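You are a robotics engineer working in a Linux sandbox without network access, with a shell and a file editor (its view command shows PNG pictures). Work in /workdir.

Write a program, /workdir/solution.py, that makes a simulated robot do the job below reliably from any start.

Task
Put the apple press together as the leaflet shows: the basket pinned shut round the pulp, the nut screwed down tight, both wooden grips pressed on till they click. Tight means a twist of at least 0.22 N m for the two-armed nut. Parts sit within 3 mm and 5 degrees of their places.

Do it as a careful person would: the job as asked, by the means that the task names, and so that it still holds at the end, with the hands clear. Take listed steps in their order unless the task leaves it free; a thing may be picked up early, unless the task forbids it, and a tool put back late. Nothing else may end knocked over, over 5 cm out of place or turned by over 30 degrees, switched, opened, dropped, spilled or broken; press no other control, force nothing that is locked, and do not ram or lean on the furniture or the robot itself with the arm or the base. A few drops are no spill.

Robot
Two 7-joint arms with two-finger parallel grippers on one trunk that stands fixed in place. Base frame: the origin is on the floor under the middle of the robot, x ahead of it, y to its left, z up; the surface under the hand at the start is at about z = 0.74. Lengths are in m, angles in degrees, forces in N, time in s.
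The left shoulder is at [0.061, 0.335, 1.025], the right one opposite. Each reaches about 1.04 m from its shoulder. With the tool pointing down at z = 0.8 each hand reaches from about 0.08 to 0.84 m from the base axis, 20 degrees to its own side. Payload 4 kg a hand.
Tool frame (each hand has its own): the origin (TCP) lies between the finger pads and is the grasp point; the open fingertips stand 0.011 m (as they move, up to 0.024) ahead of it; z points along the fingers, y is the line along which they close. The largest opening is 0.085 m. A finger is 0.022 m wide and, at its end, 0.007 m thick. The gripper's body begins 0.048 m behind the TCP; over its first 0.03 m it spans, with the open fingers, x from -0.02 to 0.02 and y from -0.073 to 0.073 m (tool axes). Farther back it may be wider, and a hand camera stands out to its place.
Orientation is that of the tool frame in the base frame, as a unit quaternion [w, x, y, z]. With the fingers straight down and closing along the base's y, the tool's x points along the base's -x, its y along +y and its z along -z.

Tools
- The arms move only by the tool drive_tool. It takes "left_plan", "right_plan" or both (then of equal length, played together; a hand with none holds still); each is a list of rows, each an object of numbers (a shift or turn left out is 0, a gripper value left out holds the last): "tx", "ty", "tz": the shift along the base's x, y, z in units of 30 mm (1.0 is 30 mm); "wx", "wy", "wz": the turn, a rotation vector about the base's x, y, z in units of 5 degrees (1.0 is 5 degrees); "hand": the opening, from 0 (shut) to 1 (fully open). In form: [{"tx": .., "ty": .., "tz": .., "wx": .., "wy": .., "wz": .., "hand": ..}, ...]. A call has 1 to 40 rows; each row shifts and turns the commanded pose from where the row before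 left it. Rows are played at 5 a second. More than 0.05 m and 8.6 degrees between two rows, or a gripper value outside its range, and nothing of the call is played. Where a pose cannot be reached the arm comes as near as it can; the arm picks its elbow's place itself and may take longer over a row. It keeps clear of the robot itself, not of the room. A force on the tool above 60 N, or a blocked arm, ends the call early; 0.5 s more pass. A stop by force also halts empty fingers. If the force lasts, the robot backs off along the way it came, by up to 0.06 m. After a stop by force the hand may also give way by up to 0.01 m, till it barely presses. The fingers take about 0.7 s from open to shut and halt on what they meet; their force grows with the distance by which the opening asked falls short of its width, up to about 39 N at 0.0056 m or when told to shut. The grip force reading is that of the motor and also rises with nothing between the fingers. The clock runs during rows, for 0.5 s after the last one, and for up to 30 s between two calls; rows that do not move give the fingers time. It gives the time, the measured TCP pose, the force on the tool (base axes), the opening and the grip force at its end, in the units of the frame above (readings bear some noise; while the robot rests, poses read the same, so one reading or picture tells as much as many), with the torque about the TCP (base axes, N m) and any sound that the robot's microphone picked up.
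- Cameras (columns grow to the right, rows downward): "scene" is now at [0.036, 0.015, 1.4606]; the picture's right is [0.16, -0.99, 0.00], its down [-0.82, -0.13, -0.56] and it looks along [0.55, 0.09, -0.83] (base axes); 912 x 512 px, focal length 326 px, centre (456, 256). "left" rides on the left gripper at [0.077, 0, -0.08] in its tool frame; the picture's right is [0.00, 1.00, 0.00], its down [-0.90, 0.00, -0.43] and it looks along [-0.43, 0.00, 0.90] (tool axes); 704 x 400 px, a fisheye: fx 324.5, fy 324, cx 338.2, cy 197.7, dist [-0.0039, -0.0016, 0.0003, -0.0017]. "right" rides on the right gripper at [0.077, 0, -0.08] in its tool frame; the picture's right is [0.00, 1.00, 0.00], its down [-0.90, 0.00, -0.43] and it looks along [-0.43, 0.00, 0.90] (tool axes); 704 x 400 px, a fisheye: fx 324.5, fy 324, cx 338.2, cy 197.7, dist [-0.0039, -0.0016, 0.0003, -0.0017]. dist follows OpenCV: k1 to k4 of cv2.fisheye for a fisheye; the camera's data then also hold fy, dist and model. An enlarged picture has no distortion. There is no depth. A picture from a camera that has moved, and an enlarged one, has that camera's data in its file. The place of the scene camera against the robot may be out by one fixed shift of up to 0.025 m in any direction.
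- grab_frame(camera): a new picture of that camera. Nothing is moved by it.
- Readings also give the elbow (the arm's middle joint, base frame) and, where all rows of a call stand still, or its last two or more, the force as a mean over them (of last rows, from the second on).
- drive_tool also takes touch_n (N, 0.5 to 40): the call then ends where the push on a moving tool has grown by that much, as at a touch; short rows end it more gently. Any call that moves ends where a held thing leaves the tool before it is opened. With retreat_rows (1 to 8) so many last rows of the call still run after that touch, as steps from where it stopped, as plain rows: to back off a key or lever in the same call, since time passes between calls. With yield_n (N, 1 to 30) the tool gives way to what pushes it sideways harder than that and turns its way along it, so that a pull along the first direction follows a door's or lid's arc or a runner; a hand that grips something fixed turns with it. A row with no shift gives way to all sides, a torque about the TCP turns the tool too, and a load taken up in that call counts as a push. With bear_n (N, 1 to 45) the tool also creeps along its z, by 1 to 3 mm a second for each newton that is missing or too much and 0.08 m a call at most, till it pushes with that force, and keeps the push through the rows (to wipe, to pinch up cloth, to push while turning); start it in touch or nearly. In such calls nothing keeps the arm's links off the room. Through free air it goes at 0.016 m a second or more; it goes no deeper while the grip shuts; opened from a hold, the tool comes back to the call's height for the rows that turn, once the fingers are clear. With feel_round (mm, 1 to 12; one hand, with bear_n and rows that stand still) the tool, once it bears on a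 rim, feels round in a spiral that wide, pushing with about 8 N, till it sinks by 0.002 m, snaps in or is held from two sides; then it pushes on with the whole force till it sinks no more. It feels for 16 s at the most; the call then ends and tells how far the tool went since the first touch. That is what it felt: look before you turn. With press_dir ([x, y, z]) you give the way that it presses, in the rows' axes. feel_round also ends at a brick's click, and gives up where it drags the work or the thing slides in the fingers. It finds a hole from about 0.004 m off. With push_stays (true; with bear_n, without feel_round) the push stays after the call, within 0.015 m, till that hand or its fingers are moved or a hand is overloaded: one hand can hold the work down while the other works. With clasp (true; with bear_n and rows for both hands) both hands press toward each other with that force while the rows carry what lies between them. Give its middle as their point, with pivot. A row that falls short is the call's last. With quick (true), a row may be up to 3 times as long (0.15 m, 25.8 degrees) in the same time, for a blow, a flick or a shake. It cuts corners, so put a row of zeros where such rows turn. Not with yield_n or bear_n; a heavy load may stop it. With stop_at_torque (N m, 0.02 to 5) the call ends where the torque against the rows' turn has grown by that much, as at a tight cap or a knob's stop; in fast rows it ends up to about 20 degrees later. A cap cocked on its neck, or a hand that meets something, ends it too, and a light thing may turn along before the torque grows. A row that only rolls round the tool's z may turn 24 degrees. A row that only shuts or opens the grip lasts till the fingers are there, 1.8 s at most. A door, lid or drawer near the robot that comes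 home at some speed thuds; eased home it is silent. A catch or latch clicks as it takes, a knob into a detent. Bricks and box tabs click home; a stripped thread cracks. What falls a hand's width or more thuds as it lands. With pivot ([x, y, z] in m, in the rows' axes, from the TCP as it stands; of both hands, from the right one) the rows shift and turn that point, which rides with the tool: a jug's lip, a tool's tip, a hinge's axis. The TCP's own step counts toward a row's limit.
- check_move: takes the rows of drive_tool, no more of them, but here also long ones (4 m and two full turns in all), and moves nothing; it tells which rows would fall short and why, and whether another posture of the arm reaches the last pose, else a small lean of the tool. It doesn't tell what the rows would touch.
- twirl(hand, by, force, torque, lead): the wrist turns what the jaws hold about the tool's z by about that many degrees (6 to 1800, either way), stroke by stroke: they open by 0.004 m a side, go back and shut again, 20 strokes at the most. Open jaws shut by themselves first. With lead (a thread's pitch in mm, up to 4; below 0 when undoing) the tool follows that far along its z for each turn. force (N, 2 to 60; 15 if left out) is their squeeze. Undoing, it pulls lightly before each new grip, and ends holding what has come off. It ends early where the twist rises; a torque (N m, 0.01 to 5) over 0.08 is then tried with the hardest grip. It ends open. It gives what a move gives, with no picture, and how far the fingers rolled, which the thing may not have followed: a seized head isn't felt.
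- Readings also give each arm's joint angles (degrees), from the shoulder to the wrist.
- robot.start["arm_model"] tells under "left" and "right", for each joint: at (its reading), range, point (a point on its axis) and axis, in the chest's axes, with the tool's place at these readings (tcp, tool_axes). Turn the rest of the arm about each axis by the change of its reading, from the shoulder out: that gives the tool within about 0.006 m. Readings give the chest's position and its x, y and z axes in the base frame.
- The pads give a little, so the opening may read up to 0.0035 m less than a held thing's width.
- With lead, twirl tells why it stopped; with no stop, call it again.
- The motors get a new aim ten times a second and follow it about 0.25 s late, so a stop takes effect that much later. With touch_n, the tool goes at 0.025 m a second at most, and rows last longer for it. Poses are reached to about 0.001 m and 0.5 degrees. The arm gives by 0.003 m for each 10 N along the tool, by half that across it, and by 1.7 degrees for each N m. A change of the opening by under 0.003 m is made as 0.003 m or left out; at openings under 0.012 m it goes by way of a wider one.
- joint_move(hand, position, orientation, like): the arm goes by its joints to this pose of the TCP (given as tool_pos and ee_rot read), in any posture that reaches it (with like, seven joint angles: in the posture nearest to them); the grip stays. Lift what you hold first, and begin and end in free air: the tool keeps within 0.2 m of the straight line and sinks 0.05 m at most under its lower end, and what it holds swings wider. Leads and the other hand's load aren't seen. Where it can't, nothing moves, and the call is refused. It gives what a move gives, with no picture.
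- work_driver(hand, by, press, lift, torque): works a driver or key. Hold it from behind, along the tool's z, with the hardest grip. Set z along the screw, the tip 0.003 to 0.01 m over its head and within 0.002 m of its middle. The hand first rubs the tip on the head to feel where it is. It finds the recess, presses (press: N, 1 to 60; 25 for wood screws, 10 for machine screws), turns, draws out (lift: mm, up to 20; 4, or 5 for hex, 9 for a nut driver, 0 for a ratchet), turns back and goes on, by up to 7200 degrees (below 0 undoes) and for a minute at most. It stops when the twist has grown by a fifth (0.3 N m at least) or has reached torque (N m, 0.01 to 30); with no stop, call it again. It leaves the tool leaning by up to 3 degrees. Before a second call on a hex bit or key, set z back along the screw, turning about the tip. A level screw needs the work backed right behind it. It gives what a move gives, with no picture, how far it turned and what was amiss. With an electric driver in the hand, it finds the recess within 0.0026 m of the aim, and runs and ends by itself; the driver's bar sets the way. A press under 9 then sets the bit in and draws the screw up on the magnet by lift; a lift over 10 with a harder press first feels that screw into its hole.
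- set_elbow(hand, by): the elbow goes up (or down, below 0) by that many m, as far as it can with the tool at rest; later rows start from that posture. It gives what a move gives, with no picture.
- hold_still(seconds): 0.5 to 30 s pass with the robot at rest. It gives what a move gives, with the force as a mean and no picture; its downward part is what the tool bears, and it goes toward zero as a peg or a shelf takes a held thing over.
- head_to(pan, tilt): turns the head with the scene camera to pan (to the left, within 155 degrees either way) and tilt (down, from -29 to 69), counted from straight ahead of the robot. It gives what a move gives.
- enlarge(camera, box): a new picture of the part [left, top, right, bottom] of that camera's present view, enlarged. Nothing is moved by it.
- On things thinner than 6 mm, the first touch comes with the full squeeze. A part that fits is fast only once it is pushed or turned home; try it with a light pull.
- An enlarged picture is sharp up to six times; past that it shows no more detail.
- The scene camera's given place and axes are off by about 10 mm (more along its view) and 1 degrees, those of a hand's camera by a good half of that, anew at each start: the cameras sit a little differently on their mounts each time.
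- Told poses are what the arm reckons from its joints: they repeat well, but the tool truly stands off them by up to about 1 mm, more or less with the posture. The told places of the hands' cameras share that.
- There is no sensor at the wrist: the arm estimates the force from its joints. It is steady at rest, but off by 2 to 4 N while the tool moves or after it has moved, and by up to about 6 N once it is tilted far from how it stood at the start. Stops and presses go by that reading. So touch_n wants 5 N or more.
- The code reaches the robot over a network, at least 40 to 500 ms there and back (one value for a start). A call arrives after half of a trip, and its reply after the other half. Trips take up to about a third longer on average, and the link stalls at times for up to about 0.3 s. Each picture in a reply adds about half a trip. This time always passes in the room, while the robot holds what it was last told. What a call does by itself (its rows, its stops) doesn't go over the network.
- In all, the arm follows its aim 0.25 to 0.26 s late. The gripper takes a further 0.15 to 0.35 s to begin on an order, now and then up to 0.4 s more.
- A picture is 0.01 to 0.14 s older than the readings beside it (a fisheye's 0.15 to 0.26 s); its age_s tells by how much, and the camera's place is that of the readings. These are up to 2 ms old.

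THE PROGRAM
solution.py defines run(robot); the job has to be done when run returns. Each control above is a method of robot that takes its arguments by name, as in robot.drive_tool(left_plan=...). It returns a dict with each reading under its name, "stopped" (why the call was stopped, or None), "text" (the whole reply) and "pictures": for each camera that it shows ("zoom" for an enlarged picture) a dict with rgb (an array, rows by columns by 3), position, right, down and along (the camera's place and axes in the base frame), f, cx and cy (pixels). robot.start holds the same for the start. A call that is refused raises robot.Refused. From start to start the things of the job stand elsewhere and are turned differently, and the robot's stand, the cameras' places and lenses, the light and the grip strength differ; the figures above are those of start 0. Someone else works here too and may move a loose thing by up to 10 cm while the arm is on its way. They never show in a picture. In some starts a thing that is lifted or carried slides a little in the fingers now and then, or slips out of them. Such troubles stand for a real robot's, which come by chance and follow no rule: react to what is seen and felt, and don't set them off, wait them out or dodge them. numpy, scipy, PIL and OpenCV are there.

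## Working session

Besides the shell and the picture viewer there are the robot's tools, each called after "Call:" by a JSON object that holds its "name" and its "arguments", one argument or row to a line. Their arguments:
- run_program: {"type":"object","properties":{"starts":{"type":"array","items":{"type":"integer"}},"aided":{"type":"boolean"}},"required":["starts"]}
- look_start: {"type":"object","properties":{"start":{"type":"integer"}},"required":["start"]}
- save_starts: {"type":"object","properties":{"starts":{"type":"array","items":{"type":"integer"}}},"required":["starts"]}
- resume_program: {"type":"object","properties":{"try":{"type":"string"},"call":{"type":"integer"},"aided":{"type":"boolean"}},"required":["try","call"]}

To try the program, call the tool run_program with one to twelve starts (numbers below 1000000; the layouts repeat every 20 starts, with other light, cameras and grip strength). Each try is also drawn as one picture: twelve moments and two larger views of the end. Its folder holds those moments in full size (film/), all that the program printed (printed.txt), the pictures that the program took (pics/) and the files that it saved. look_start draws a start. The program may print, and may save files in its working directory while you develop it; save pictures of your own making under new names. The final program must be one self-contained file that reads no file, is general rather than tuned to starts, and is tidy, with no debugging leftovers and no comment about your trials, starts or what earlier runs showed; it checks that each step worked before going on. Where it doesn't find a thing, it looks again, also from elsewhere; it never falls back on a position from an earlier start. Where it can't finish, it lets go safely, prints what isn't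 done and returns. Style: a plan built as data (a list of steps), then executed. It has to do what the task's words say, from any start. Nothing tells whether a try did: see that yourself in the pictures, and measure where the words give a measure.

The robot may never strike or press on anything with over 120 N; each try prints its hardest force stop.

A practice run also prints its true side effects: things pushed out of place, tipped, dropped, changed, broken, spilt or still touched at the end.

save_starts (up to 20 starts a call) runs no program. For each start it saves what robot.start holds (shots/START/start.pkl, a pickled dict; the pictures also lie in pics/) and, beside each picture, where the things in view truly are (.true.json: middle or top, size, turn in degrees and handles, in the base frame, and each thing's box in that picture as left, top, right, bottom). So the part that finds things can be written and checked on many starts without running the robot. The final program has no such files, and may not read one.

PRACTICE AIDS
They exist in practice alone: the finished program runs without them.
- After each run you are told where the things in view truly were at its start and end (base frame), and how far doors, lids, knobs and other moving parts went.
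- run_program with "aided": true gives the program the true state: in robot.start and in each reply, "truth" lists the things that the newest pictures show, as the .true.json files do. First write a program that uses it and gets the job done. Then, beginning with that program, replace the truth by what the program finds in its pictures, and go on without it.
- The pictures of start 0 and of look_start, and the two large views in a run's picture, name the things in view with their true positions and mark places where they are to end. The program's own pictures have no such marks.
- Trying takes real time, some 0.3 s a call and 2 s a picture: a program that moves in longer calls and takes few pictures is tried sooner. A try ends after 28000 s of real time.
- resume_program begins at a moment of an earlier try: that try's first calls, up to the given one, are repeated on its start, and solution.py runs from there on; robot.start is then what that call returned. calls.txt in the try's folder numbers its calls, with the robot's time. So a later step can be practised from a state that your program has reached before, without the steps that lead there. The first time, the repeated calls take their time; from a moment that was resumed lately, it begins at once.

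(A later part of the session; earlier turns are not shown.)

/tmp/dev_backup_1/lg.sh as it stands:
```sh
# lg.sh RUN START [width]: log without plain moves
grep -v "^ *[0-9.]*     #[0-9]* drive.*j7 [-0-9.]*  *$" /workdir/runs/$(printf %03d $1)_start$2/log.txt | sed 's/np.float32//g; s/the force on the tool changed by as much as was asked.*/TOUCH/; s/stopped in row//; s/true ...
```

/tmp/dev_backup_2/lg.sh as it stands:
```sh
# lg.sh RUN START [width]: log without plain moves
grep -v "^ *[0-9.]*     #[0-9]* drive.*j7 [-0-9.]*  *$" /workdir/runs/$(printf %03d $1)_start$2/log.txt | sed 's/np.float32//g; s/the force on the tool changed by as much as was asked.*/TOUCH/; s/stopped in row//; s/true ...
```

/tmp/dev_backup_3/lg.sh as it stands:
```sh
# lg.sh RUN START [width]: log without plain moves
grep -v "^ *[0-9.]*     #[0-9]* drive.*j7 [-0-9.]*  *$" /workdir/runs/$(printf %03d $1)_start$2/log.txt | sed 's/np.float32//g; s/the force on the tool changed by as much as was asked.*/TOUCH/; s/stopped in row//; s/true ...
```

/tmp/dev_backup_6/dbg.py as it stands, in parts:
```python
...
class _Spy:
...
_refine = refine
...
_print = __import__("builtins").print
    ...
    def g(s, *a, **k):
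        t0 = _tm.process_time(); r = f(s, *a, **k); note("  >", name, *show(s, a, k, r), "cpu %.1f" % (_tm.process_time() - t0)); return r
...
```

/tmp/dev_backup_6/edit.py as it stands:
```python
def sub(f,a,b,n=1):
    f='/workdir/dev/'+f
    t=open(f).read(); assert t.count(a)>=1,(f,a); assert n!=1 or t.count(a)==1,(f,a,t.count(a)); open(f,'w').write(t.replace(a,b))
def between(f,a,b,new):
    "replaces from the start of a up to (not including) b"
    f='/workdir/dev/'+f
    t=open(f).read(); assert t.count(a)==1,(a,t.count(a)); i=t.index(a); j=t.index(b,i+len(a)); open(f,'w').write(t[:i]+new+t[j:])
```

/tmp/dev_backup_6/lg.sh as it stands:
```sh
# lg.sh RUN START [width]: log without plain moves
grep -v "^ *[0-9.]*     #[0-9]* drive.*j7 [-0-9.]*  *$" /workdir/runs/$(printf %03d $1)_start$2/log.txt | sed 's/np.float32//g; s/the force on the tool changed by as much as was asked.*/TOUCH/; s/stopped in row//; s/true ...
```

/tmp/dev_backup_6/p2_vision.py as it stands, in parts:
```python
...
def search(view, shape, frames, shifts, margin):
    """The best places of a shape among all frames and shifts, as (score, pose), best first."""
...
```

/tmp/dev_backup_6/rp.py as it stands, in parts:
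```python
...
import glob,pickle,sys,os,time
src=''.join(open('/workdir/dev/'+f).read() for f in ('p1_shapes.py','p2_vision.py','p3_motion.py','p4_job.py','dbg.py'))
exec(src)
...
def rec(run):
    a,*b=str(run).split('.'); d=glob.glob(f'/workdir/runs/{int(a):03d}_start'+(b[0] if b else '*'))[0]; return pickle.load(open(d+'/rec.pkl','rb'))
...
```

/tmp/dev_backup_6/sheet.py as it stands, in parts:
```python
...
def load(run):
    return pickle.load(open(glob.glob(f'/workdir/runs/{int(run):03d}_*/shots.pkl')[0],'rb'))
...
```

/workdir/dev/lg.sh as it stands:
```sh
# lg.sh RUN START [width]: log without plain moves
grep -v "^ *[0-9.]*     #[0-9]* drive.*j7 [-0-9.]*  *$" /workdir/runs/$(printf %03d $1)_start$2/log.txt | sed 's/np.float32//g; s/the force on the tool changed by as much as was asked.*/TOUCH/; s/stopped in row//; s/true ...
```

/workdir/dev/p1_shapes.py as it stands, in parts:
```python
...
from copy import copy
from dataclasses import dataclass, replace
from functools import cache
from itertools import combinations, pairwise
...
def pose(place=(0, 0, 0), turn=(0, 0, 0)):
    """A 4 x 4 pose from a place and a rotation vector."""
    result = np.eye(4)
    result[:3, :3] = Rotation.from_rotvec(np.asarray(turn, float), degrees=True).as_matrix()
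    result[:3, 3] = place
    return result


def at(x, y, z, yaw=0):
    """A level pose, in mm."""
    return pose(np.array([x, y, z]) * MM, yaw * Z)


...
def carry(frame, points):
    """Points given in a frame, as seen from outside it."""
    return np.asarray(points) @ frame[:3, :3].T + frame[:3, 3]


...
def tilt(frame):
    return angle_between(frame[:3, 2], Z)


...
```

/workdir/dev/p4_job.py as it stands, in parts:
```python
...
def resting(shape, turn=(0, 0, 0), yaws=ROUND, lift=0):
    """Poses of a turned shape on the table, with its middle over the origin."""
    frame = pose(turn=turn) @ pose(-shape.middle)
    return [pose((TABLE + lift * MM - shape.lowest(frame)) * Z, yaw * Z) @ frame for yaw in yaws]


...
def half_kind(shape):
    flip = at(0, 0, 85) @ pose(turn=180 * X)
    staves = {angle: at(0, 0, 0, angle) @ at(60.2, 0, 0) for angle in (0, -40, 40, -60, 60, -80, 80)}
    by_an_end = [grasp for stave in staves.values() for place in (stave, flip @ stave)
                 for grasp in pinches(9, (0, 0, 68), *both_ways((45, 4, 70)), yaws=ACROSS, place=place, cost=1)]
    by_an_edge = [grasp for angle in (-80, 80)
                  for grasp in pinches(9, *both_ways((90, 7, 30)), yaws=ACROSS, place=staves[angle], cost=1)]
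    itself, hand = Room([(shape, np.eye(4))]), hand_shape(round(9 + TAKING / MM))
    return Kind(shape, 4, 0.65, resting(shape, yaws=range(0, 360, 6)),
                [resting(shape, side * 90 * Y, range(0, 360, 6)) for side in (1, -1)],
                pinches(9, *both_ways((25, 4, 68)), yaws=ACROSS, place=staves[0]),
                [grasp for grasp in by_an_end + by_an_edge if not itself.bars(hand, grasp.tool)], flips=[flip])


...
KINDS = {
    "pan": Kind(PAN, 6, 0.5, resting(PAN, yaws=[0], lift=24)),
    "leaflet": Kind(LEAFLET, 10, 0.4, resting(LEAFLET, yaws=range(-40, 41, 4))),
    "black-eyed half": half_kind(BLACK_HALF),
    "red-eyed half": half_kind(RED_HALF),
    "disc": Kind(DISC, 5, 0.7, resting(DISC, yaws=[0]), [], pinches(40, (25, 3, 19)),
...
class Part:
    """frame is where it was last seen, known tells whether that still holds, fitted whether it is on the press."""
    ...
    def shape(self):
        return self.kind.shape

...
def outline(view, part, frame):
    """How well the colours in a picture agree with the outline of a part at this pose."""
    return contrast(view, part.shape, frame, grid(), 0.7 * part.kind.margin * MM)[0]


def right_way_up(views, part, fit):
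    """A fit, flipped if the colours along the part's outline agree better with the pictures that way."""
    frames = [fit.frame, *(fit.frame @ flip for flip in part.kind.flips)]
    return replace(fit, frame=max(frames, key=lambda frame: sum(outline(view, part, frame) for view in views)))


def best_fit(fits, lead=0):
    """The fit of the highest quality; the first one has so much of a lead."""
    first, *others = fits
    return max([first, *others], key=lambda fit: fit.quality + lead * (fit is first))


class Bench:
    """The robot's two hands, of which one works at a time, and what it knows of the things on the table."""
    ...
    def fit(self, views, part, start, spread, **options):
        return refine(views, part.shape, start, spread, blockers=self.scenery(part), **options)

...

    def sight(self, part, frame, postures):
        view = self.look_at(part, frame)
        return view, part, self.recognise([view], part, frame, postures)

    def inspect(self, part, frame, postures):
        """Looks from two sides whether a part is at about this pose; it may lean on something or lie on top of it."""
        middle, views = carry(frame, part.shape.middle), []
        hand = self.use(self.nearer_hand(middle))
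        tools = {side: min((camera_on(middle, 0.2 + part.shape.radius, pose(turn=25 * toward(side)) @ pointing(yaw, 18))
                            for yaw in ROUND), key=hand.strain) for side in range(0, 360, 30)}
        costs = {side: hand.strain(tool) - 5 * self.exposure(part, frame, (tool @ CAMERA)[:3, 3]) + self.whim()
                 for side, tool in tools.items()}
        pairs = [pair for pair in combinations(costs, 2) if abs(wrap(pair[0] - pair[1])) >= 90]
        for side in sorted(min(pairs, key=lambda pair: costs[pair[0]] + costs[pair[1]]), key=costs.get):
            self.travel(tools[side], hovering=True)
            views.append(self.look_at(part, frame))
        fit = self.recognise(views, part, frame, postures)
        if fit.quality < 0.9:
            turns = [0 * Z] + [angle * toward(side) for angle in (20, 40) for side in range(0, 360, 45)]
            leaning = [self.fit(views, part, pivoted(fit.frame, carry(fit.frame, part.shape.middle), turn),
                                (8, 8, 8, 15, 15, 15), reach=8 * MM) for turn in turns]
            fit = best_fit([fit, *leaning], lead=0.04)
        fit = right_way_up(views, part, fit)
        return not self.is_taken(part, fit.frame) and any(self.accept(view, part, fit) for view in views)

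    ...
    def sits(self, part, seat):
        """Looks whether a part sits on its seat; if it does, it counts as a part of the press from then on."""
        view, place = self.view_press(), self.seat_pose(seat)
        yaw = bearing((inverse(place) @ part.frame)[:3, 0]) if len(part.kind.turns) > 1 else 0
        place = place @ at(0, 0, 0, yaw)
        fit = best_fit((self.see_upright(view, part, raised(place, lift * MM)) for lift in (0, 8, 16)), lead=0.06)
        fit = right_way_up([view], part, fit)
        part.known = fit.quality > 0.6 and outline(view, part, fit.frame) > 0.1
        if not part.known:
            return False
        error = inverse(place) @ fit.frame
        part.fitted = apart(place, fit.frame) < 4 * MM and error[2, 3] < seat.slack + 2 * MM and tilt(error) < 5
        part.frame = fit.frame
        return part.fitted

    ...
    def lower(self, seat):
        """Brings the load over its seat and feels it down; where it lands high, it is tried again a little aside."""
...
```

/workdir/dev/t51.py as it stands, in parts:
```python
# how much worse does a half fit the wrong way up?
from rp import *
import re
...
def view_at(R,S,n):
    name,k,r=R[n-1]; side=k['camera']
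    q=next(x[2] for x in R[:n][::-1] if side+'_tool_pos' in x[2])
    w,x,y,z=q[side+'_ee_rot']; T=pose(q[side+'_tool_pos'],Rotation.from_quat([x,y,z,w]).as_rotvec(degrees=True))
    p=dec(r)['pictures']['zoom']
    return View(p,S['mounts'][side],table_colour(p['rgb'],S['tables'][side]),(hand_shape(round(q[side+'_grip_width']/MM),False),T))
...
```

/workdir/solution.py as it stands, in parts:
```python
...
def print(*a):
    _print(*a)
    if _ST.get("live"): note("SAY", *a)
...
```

```bash
cd /workdir/dev; python t55.py 040 | cut -c1-200; grep -n "slipped" -B4 ../runs/040_start49/log.txt | grep -v "fit #" | cut -c1-200; echo; sh lg.sh 40 44 170 | grep -v "fit #" | awk '$1>600 && $1<1010' | grep -v "evidence.* 0.00 q 0.[0-5]" | head -50
```

```text
== 040_start40
== 040_start41
 493.0 b l p135 wr -3 |  [640.92 478.91 782.06] tilt 180  | #171 [606. 421.1 826. ] y-174.4 l45.1 w? loadF | the fingers missed the black-eyed h
 565.3 b l p135 wr -7 |  [644.16 476.29 781.97] tilt 180  | #191 [605.4 420.1 825.2] y-177.8 l45.1 w0.0 | the fingers missed the black-eyed h
 640.9 b l p135 wr 5 |  [614.41 430.96 782.28] tilt 180  | #213 [583. 372.2 826.1] y-171.4 l45.2 w? loadF | the fingers missed the black-eyed h
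== 040_start42
== 040_start44
 503.3 r l p45 wr 52 |  | #177 [445.2 370.2 827.8] y-122.3 l45.0 w0.0092 loadF | the fingers missed the red-eyed hal
 574.1 r l p45 wr 46 |  [469.94 342.96 782.63] tilt 0  | #200 [445. 372.5 827.9] y-128.9 l44.8 w0.0092 loadF | the fingers missed the red-eyed hal
== 040_start45
 634.8 r l p45 wr -76 |  | #190 [343.7 320.3 827.2] y100.8 l45.3 w0.0094 loadF | the fingers missed the red-eyed hal
== 040_start47
== 040_start49
 695.5 r l p90 wr -25 |  [717.93 366.64 773.95] tilt 90  | #226 [745.6 415.3 819.9] y161.8 l0.9 w0.0068 loadT | the left arm was stopped on its way
1055.0 r l p135 wr -110 |  [620.16 380.99 782.1 ] tilt 180  | #324 [572.4 429.8 825.4] y80.4 l45.2 w0.0 | the fingers missed the red-eyed hal
== 040_start51
479- 651.6       TRUTH basket half with red eyes [616. 383. 786.] tilt 90 yaw -31.0 foot 0.729
480- 651.6     #210 drive l [638.5 319.2 830.9] yaw 59.6 lean 45.0 F [-0.8, 1.9, -0.8] w 0.0068 j7 60.5  
481- 657.3       TRUTH basket half with red eyes [717. 366. 775.] tilt 90 yaw 72.0 foot 0.723
482- 657.3     #211 drive l [608.9 419.7 894.9] yaw 134.6 lean 37.6 F [-1.2, 0.5, 0.4] w 0.0 j7 48.6  ['stopped in row 18 (left hand): the held thing left the tool; the commanded pose is now the measu
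483: 657.3 SAY Setback: the red-eyed half slipped out of the fingers.
--
618- 840.5   > see_load True [ -2.15 -61.35  -2.66] cpu 0.4
619- 843.4     #258 drive l [549.6 385.2 829.3] yaw 127.4 lean 45.0 F [-1.3, 2.1, -1.0] w 0.0068 j7 112.7  
620- 850.2       TRUTH basket half with red eyes [650. 333. 776.] tilt 90 yaw 16.0 foot 0.725
621- 850.2     #259 drive l [646.5 431.6 884.5] yaw -89.4 lean 44.5 F [-2.3, 0.4, 0.2] w 0.0 j7 -38.1  ['stopped in row 24 (left hand): the held thing left the tool; the commanded pose is now the meas
622: 850.2 SAY Setback: the red-eyed half slipped out of the fingers.
--
695- 941.0   > see_load True [ -8.64 -62.55  30.31] cpu 1.8
696- 945.3     #285 drive l [695.1 331.5 833.6] yaw -74.7 lean 0.7 F [-0.1, 2.0, 0.8] w 0.0068 j7 -76.7  
697- 947.3       TRUTH basket half with red eyes [666. 334. 776.] tilt 90 yaw 15.0 foot 0.734
698- 947.3     #286 drive l [688.1 329.5 880.3] yaw -82.1 lean 1.2 F [-1.1, 0.8, -0.2] w 0.0 j7 -71.0  ['stopped in row 5 (left hand): the held thing left the tool; the commanded pose is now the measu
699: 947.3 SAY Setback: the red-eyed half slipped out of the fingers.
--
912-1221.3   > see_load True [17.76 57.81 88.55] cpu 2.3
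913-1225.8       TRUTH basket half with red eyes [634. 377. 775.] tilt 90 yaw 49.0 foot 0.723
914-1225.8     #365 drive l [550.7 384.4 810.8] yaw -66.2 lean 48.0 F [-1.4, 1.8, -0.8] w 0.0 j7 4.4  ['stopped in row 7 (left hand): the held thing left the tool; the commanded pose is now the measur
915:1225.8 SAY Setback: the red-eyed half slipped out of the fingers.

 600.6   > see_load False [ 54.34 -28.82  87.58] cpu 2.0
 604.1       TRUTH basket half with red eyes [467. 342. 783.] tilt 0 yaw 85.0 foot 0.74
 605.9 SAY Setback: the fingers missed the red-eyed half.
 605.9 STEP _turn_over ('red-eyed half',) 2 call 204
 611.8   > evidence red-eyed half 0.84 q 0.93 score 0.91 share 1.00 tilt 0 [467. 341. 782.] {'doubt': 0.15} cpu 0.0
 645.1   > evidence red-eyed half 0.61 q 0.79 score 0.76 share 1.00 tilt 0 [466. 341. 782.]  cpu 0.0
 645.1   > inspect red-eyed half True [466.39 341.11 782.37] tilt 0 cpu 12.8
 645.1   > plan red-eyed half ('left', 'pitch 45', 'wrist -51', 'strain 0.69') cpu 1.1
 665.0   > evidence red-eyed half 0.73 q 0.87 score 0.84 share 0.84 tilt 0 [468. 342. 783.]  cpu 0.0
 670.0     #221 drive l [440.5 315.4 827.1] yaw 125.5 lean 45.1 F [-2.6, 2.9, -1.4] w 0.0288 j7 170.3 {'touch_n': 6} 
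 671.4   > see_load True [54.1  27.9  89.22] cpu 1.9
 684.2     #226 drive l [664.7 451.7 799.7] yaw -137.3 lean 65.6 F [-1.8, 1.3, 1.0] w 0.0096 j7 16.4 {'touch_n': 6} 
 686.2       TRUTH basket half with red eyes [615. 412. 773.] tilt 80 yaw 155.0 foot 0.73
 694.1   > evidence red-eyed half 0.79 q 0.91 score 0.88 share 1.00 tilt 81 [615. 411. 773.] {'doubt': 0.15} cpu 0.0
 723.2   > evidence red-eyed half 0.72 q 0.88 score 0.81 share 1.00 tilt 80 [615. 411. 773.]  cpu 0.0
 723.2   > inspect red-eyed half True [615.12 411.08 773.01] tilt 80 cpu 12.7
 723.2   > plan red-eyed half ('left', 'pitch 135', 'wrist 75', 'strain 0.08') cpu 0.6
 743.3   > evidence red-eyed half 0.68 q 0.94 score 0.73 share 1.00 tilt 80 [616. 412. 774.]  cpu 0.0
 748.6     #243 drive l [638.4 351.1 778.4] yaw -104.0 lean 61.1 F [-0.1, -3.5, 2.1] w 0.0292 j7 -74.2 {'touch_n': 6} 
 750.0   > see_load True [40.33 42.03 -2.8 ] cpu 2.3
 762.6     #248 drive l [662.8 407.8 828.2] yaw -84.5 lean 46.5 F [-3.3, 2.3, -0.7] w 0.0092 j7 -56.8 {'touch_n': 6} [" 10 (left hand): TOUCH
 763.9       TRUTH basket half with red eyes [620. 418. 782.] tilt 180 yaw 150.0 foot 0.74
 772.1   > evidence red-eyed half 0.29 q 0.51 score 0.57 share 1.00 tilt 0 [620. 418. 782.] {'doubt': 0.15} cpu 0.0
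 803.1   > evidence red-eyed half 0.00 q 0.63 score 0.70 share 1.00 tilt 178 [620. 420. 783.]  cpu 0.0
 803.1   > evidence red-eyed half 0.00 q 0.63 score 0.76 share 1.00 tilt 178 [620. 420. 783.]  cpu 0.0
 803.1   > inspect red-eyed half False [620.88 419.34 782.82] tilt 180 cpu 13.1
 819.4   > evidence red-eyed half 0.24 q 0.54 score 0.45 share 1.00 tilt 0 [620. 419. 783.] {'doubt': 0.15} cpu 0.0
 851.5   > evidence red-eyed half 0.00 q 0.63 score 0.86 share 1.00 tilt 180 [621. 419. 782.]  cpu 0.0
 851.5   > evidence red-eyed half 0.00 q 0.63 score 0.71 share 1.00 tilt 180 [621. 419. 782.]  cpu 0.0
 851.5   > inspect red-eyed half False [620.88 419.34 782.82] tilt 180 cpu 8.5
 863.5   > evidence red-eyed half 0.37 q 0.76 score 0.49 share 0.98 tilt 0 [620. 417. 782.] {'doubt': 0.15} cpu 0.0
 887.1   > evidence red-eyed half 0.00 q 0.65 score 0.67 share 1.00 tilt 180 [621. 419. 782.]  cpu 0.0
 887.1   > evidence red-eyed half 0.00 q 0.65 score 0.90 share 1.00 tilt 180 [621. 419. 782.]  cpu 0.0
 887.1   > inspect red-eyed half False [620.88 419.34 782.82] tilt 180 cpu 8.8
```

```bash
cd /workdir/dev; python - <<'E'
from edit import *
between('p4_job.py','def right_way_up(views','def best_fit(','')
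sub('p1_shapes.py','import dataclass, replace\n','import dataclass\n')
sub('p4_job.py','fit = right_way_up(views, part, fit)','fit = self.right_way_up(views, part, fit)')
sub('p4_job.py','fit = right_way_up([view], part, fit)','fit = self.right_way_up([view], part, fit)')
sub('p4_job.py','''    def sight(self, part, frame, postures):''','''    def right_way_up(self, views, part, fit):
        """A fit, or that of the flipped part if the colours along its outline agree better with the pictures."""
        flipped = [self.fit(views, part, fit.frame @ flip, (2, 2, 1, 2, 2, 2)) for flip in part.kind.flips]
        return max([fit, *flipped], key=lambda fit: sum(outline(view, part, fit.frame) for view in views))

    def sight(self, part, frame, postures):''')
sub('p4_job.py','[resting(shape, side * 90 * Y, range(0, 360, 6)) for side in (1, -1)],','[resting(shape, pitch * Y, range(0, 360, 6)) for pitch in (90, -90, 180)],')
E
cat > t59.py <<'E'
# the way up of halves in recorded pictures, against the truth
from rp import *
from rp import _refine
import re,types
from t51 import view_at
OVER=KINDS['red-eyed half'].flips[0]
out=[]
for d in sys.argv[2:]:
    st,R=pickle.load(open(d+'/rec.pkl','rb')); S=pickle.load(open(d+'/states.pkl','rb'))[-1]
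    L=open(d+'/log.txt').read().split('\n'); best={}
    b=types.SimpleNamespace(fit=lambda views,part,start,spread:_refine(views,part.shape,start,spread))
    for l in L:
        m=re.search(r'fit #(\d+) (\w+)_HALF q (\S+) \[ *(\S+) +(\S+) +(\S+) *\] yaw (\S+) tilt (\S+).*truetilt (\d+)',l)
        if m and min(float(m[8]),180-float(m[8]))<3 and float(m[3])>.55 and int(m[9]) in (0,180):
            k=(int(m[1]),m[2])
            if k not in best or float(m[3])>float(best[k][3]): best[k]=m
    for (n,s),m in best.items():
        if R[n-1][0]!='enlarge': continue
        v=view_at(R,S,n); side=R[n-1][1]['camera']
        if next(x[2] for x in R[:n][::-1] if side+'_grip_width' in x[2])[side+'_grip_width']<.015: continue
        F=at(*map(float,m.groups()[3:7]))@pose(turn=180*X*(float(m[8])>90)); name=s.lower()+'-eyed half'; part=Part(name,KINDS[name])
        seated=carry(F,part.shape.middle)[2]>.8
        if sys.argv[1]=='seated' and not seated: continue
        for G in (F,F@OVER):
            f=_refine([v],part.shape,G,(3,3,1.5,2,2,8)); g=Bench.right_way_up(b,[v],part,f); h=Bench.right_way_up(b,[v],part,g)
            other=_refine([v],part.shape,g.frame@OVER,(2,2,1,2,2,2))
            ratio=outline(v,part,g.frame)/outline(v,part,other.frame); ok=(tilt(g.frame)>90)==(m[9]=='180')
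            out.append((s,m[9],bool(seated),ok,ratio,g.quality))
            if not ok: _print('WRONG',d[-11:],n,s,m[9],'%.2f q%.2f'%(ratio,g.quality))
for key in sorted({o[:3] for o in out}):
    A=[o for o in out if o[:3]==key]; _print(key,sum(o[3] for o in A),'/',len(A),'ratio',np.percentile([o[4] for o in A],[0,10,50]).round(2),'q',np.percentile([o[5] for o in A],[0,10,50]).round(2))
E
sed -i 's/^from rp import \*$/from rp import *\nfrom rp import _print/' t59.py
(OMP_NUM_THREADS=1 timeout 520 python t59.py seated ../runs/032_* ../runs/026_* ../runs/040_* > /tmp/o1.txt 2>&1 &); OMP_NUM_THREADS=1 timeout 520 python t59.py all ../runs/040_* > /tmp/o2.txt 2>&1; sleep 5; cat /tmp/o2.txt; echo; cat /tmp/o1.txt
```

```text
('BLACK', '0', False) 90 / 90 ratio [1.05 1.23 1.5 ] q [0.78 0.84 0.88]
('BLACK', '0', True) 16 / 16 ratio [1.77 1.82 2.04] q [0.84 0.85 0.86]
('BLACK', '180', False) 60 / 60 ratio [1.15 1.29 1.52] q [0.8  0.85 0.88]
('RED', '0', False) 98 / 98 ratio [1.17 1.75 2.17] q [0.79 0.85 0.89]
('RED', '0', True) 16 / 16 ratio [1.39 1.61 1.85] q [0.78 0.83 0.86]
('RED', '180', False) 56 / 56 ratio [1.59 1.78 2.3 ] q [0.84 0.86 0.9 ]

('BLACK', '0', True) 64 / 64 ratio [1.51 1.71 1.96] q [0.82 0.84 0.86]
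('RED', '0', True) 64 / 64 ratio [1.35 1.48 1.77] q [0.78 0.83 0.87]
```

```bash
cd /workdir/dev; cat p1_shapes.py p2_vision.py p3_motion.py p4_job.py > ../solution.py; cp ../solution.py cand_v3.py; md5sum ../solution.py; wc ../solution.py; awk 'length>120' ../solution.py | wc -l; python -m pyflakes ../solution.py; cd ..; python -c "import solution; print('ok')"
```

```text
9c6b5a46039af3f68dee00c79b162f6e  ../solution.py
 1465  9177 71824 ../solution.py
0
ok
python3.13: No module named pyflakes
```

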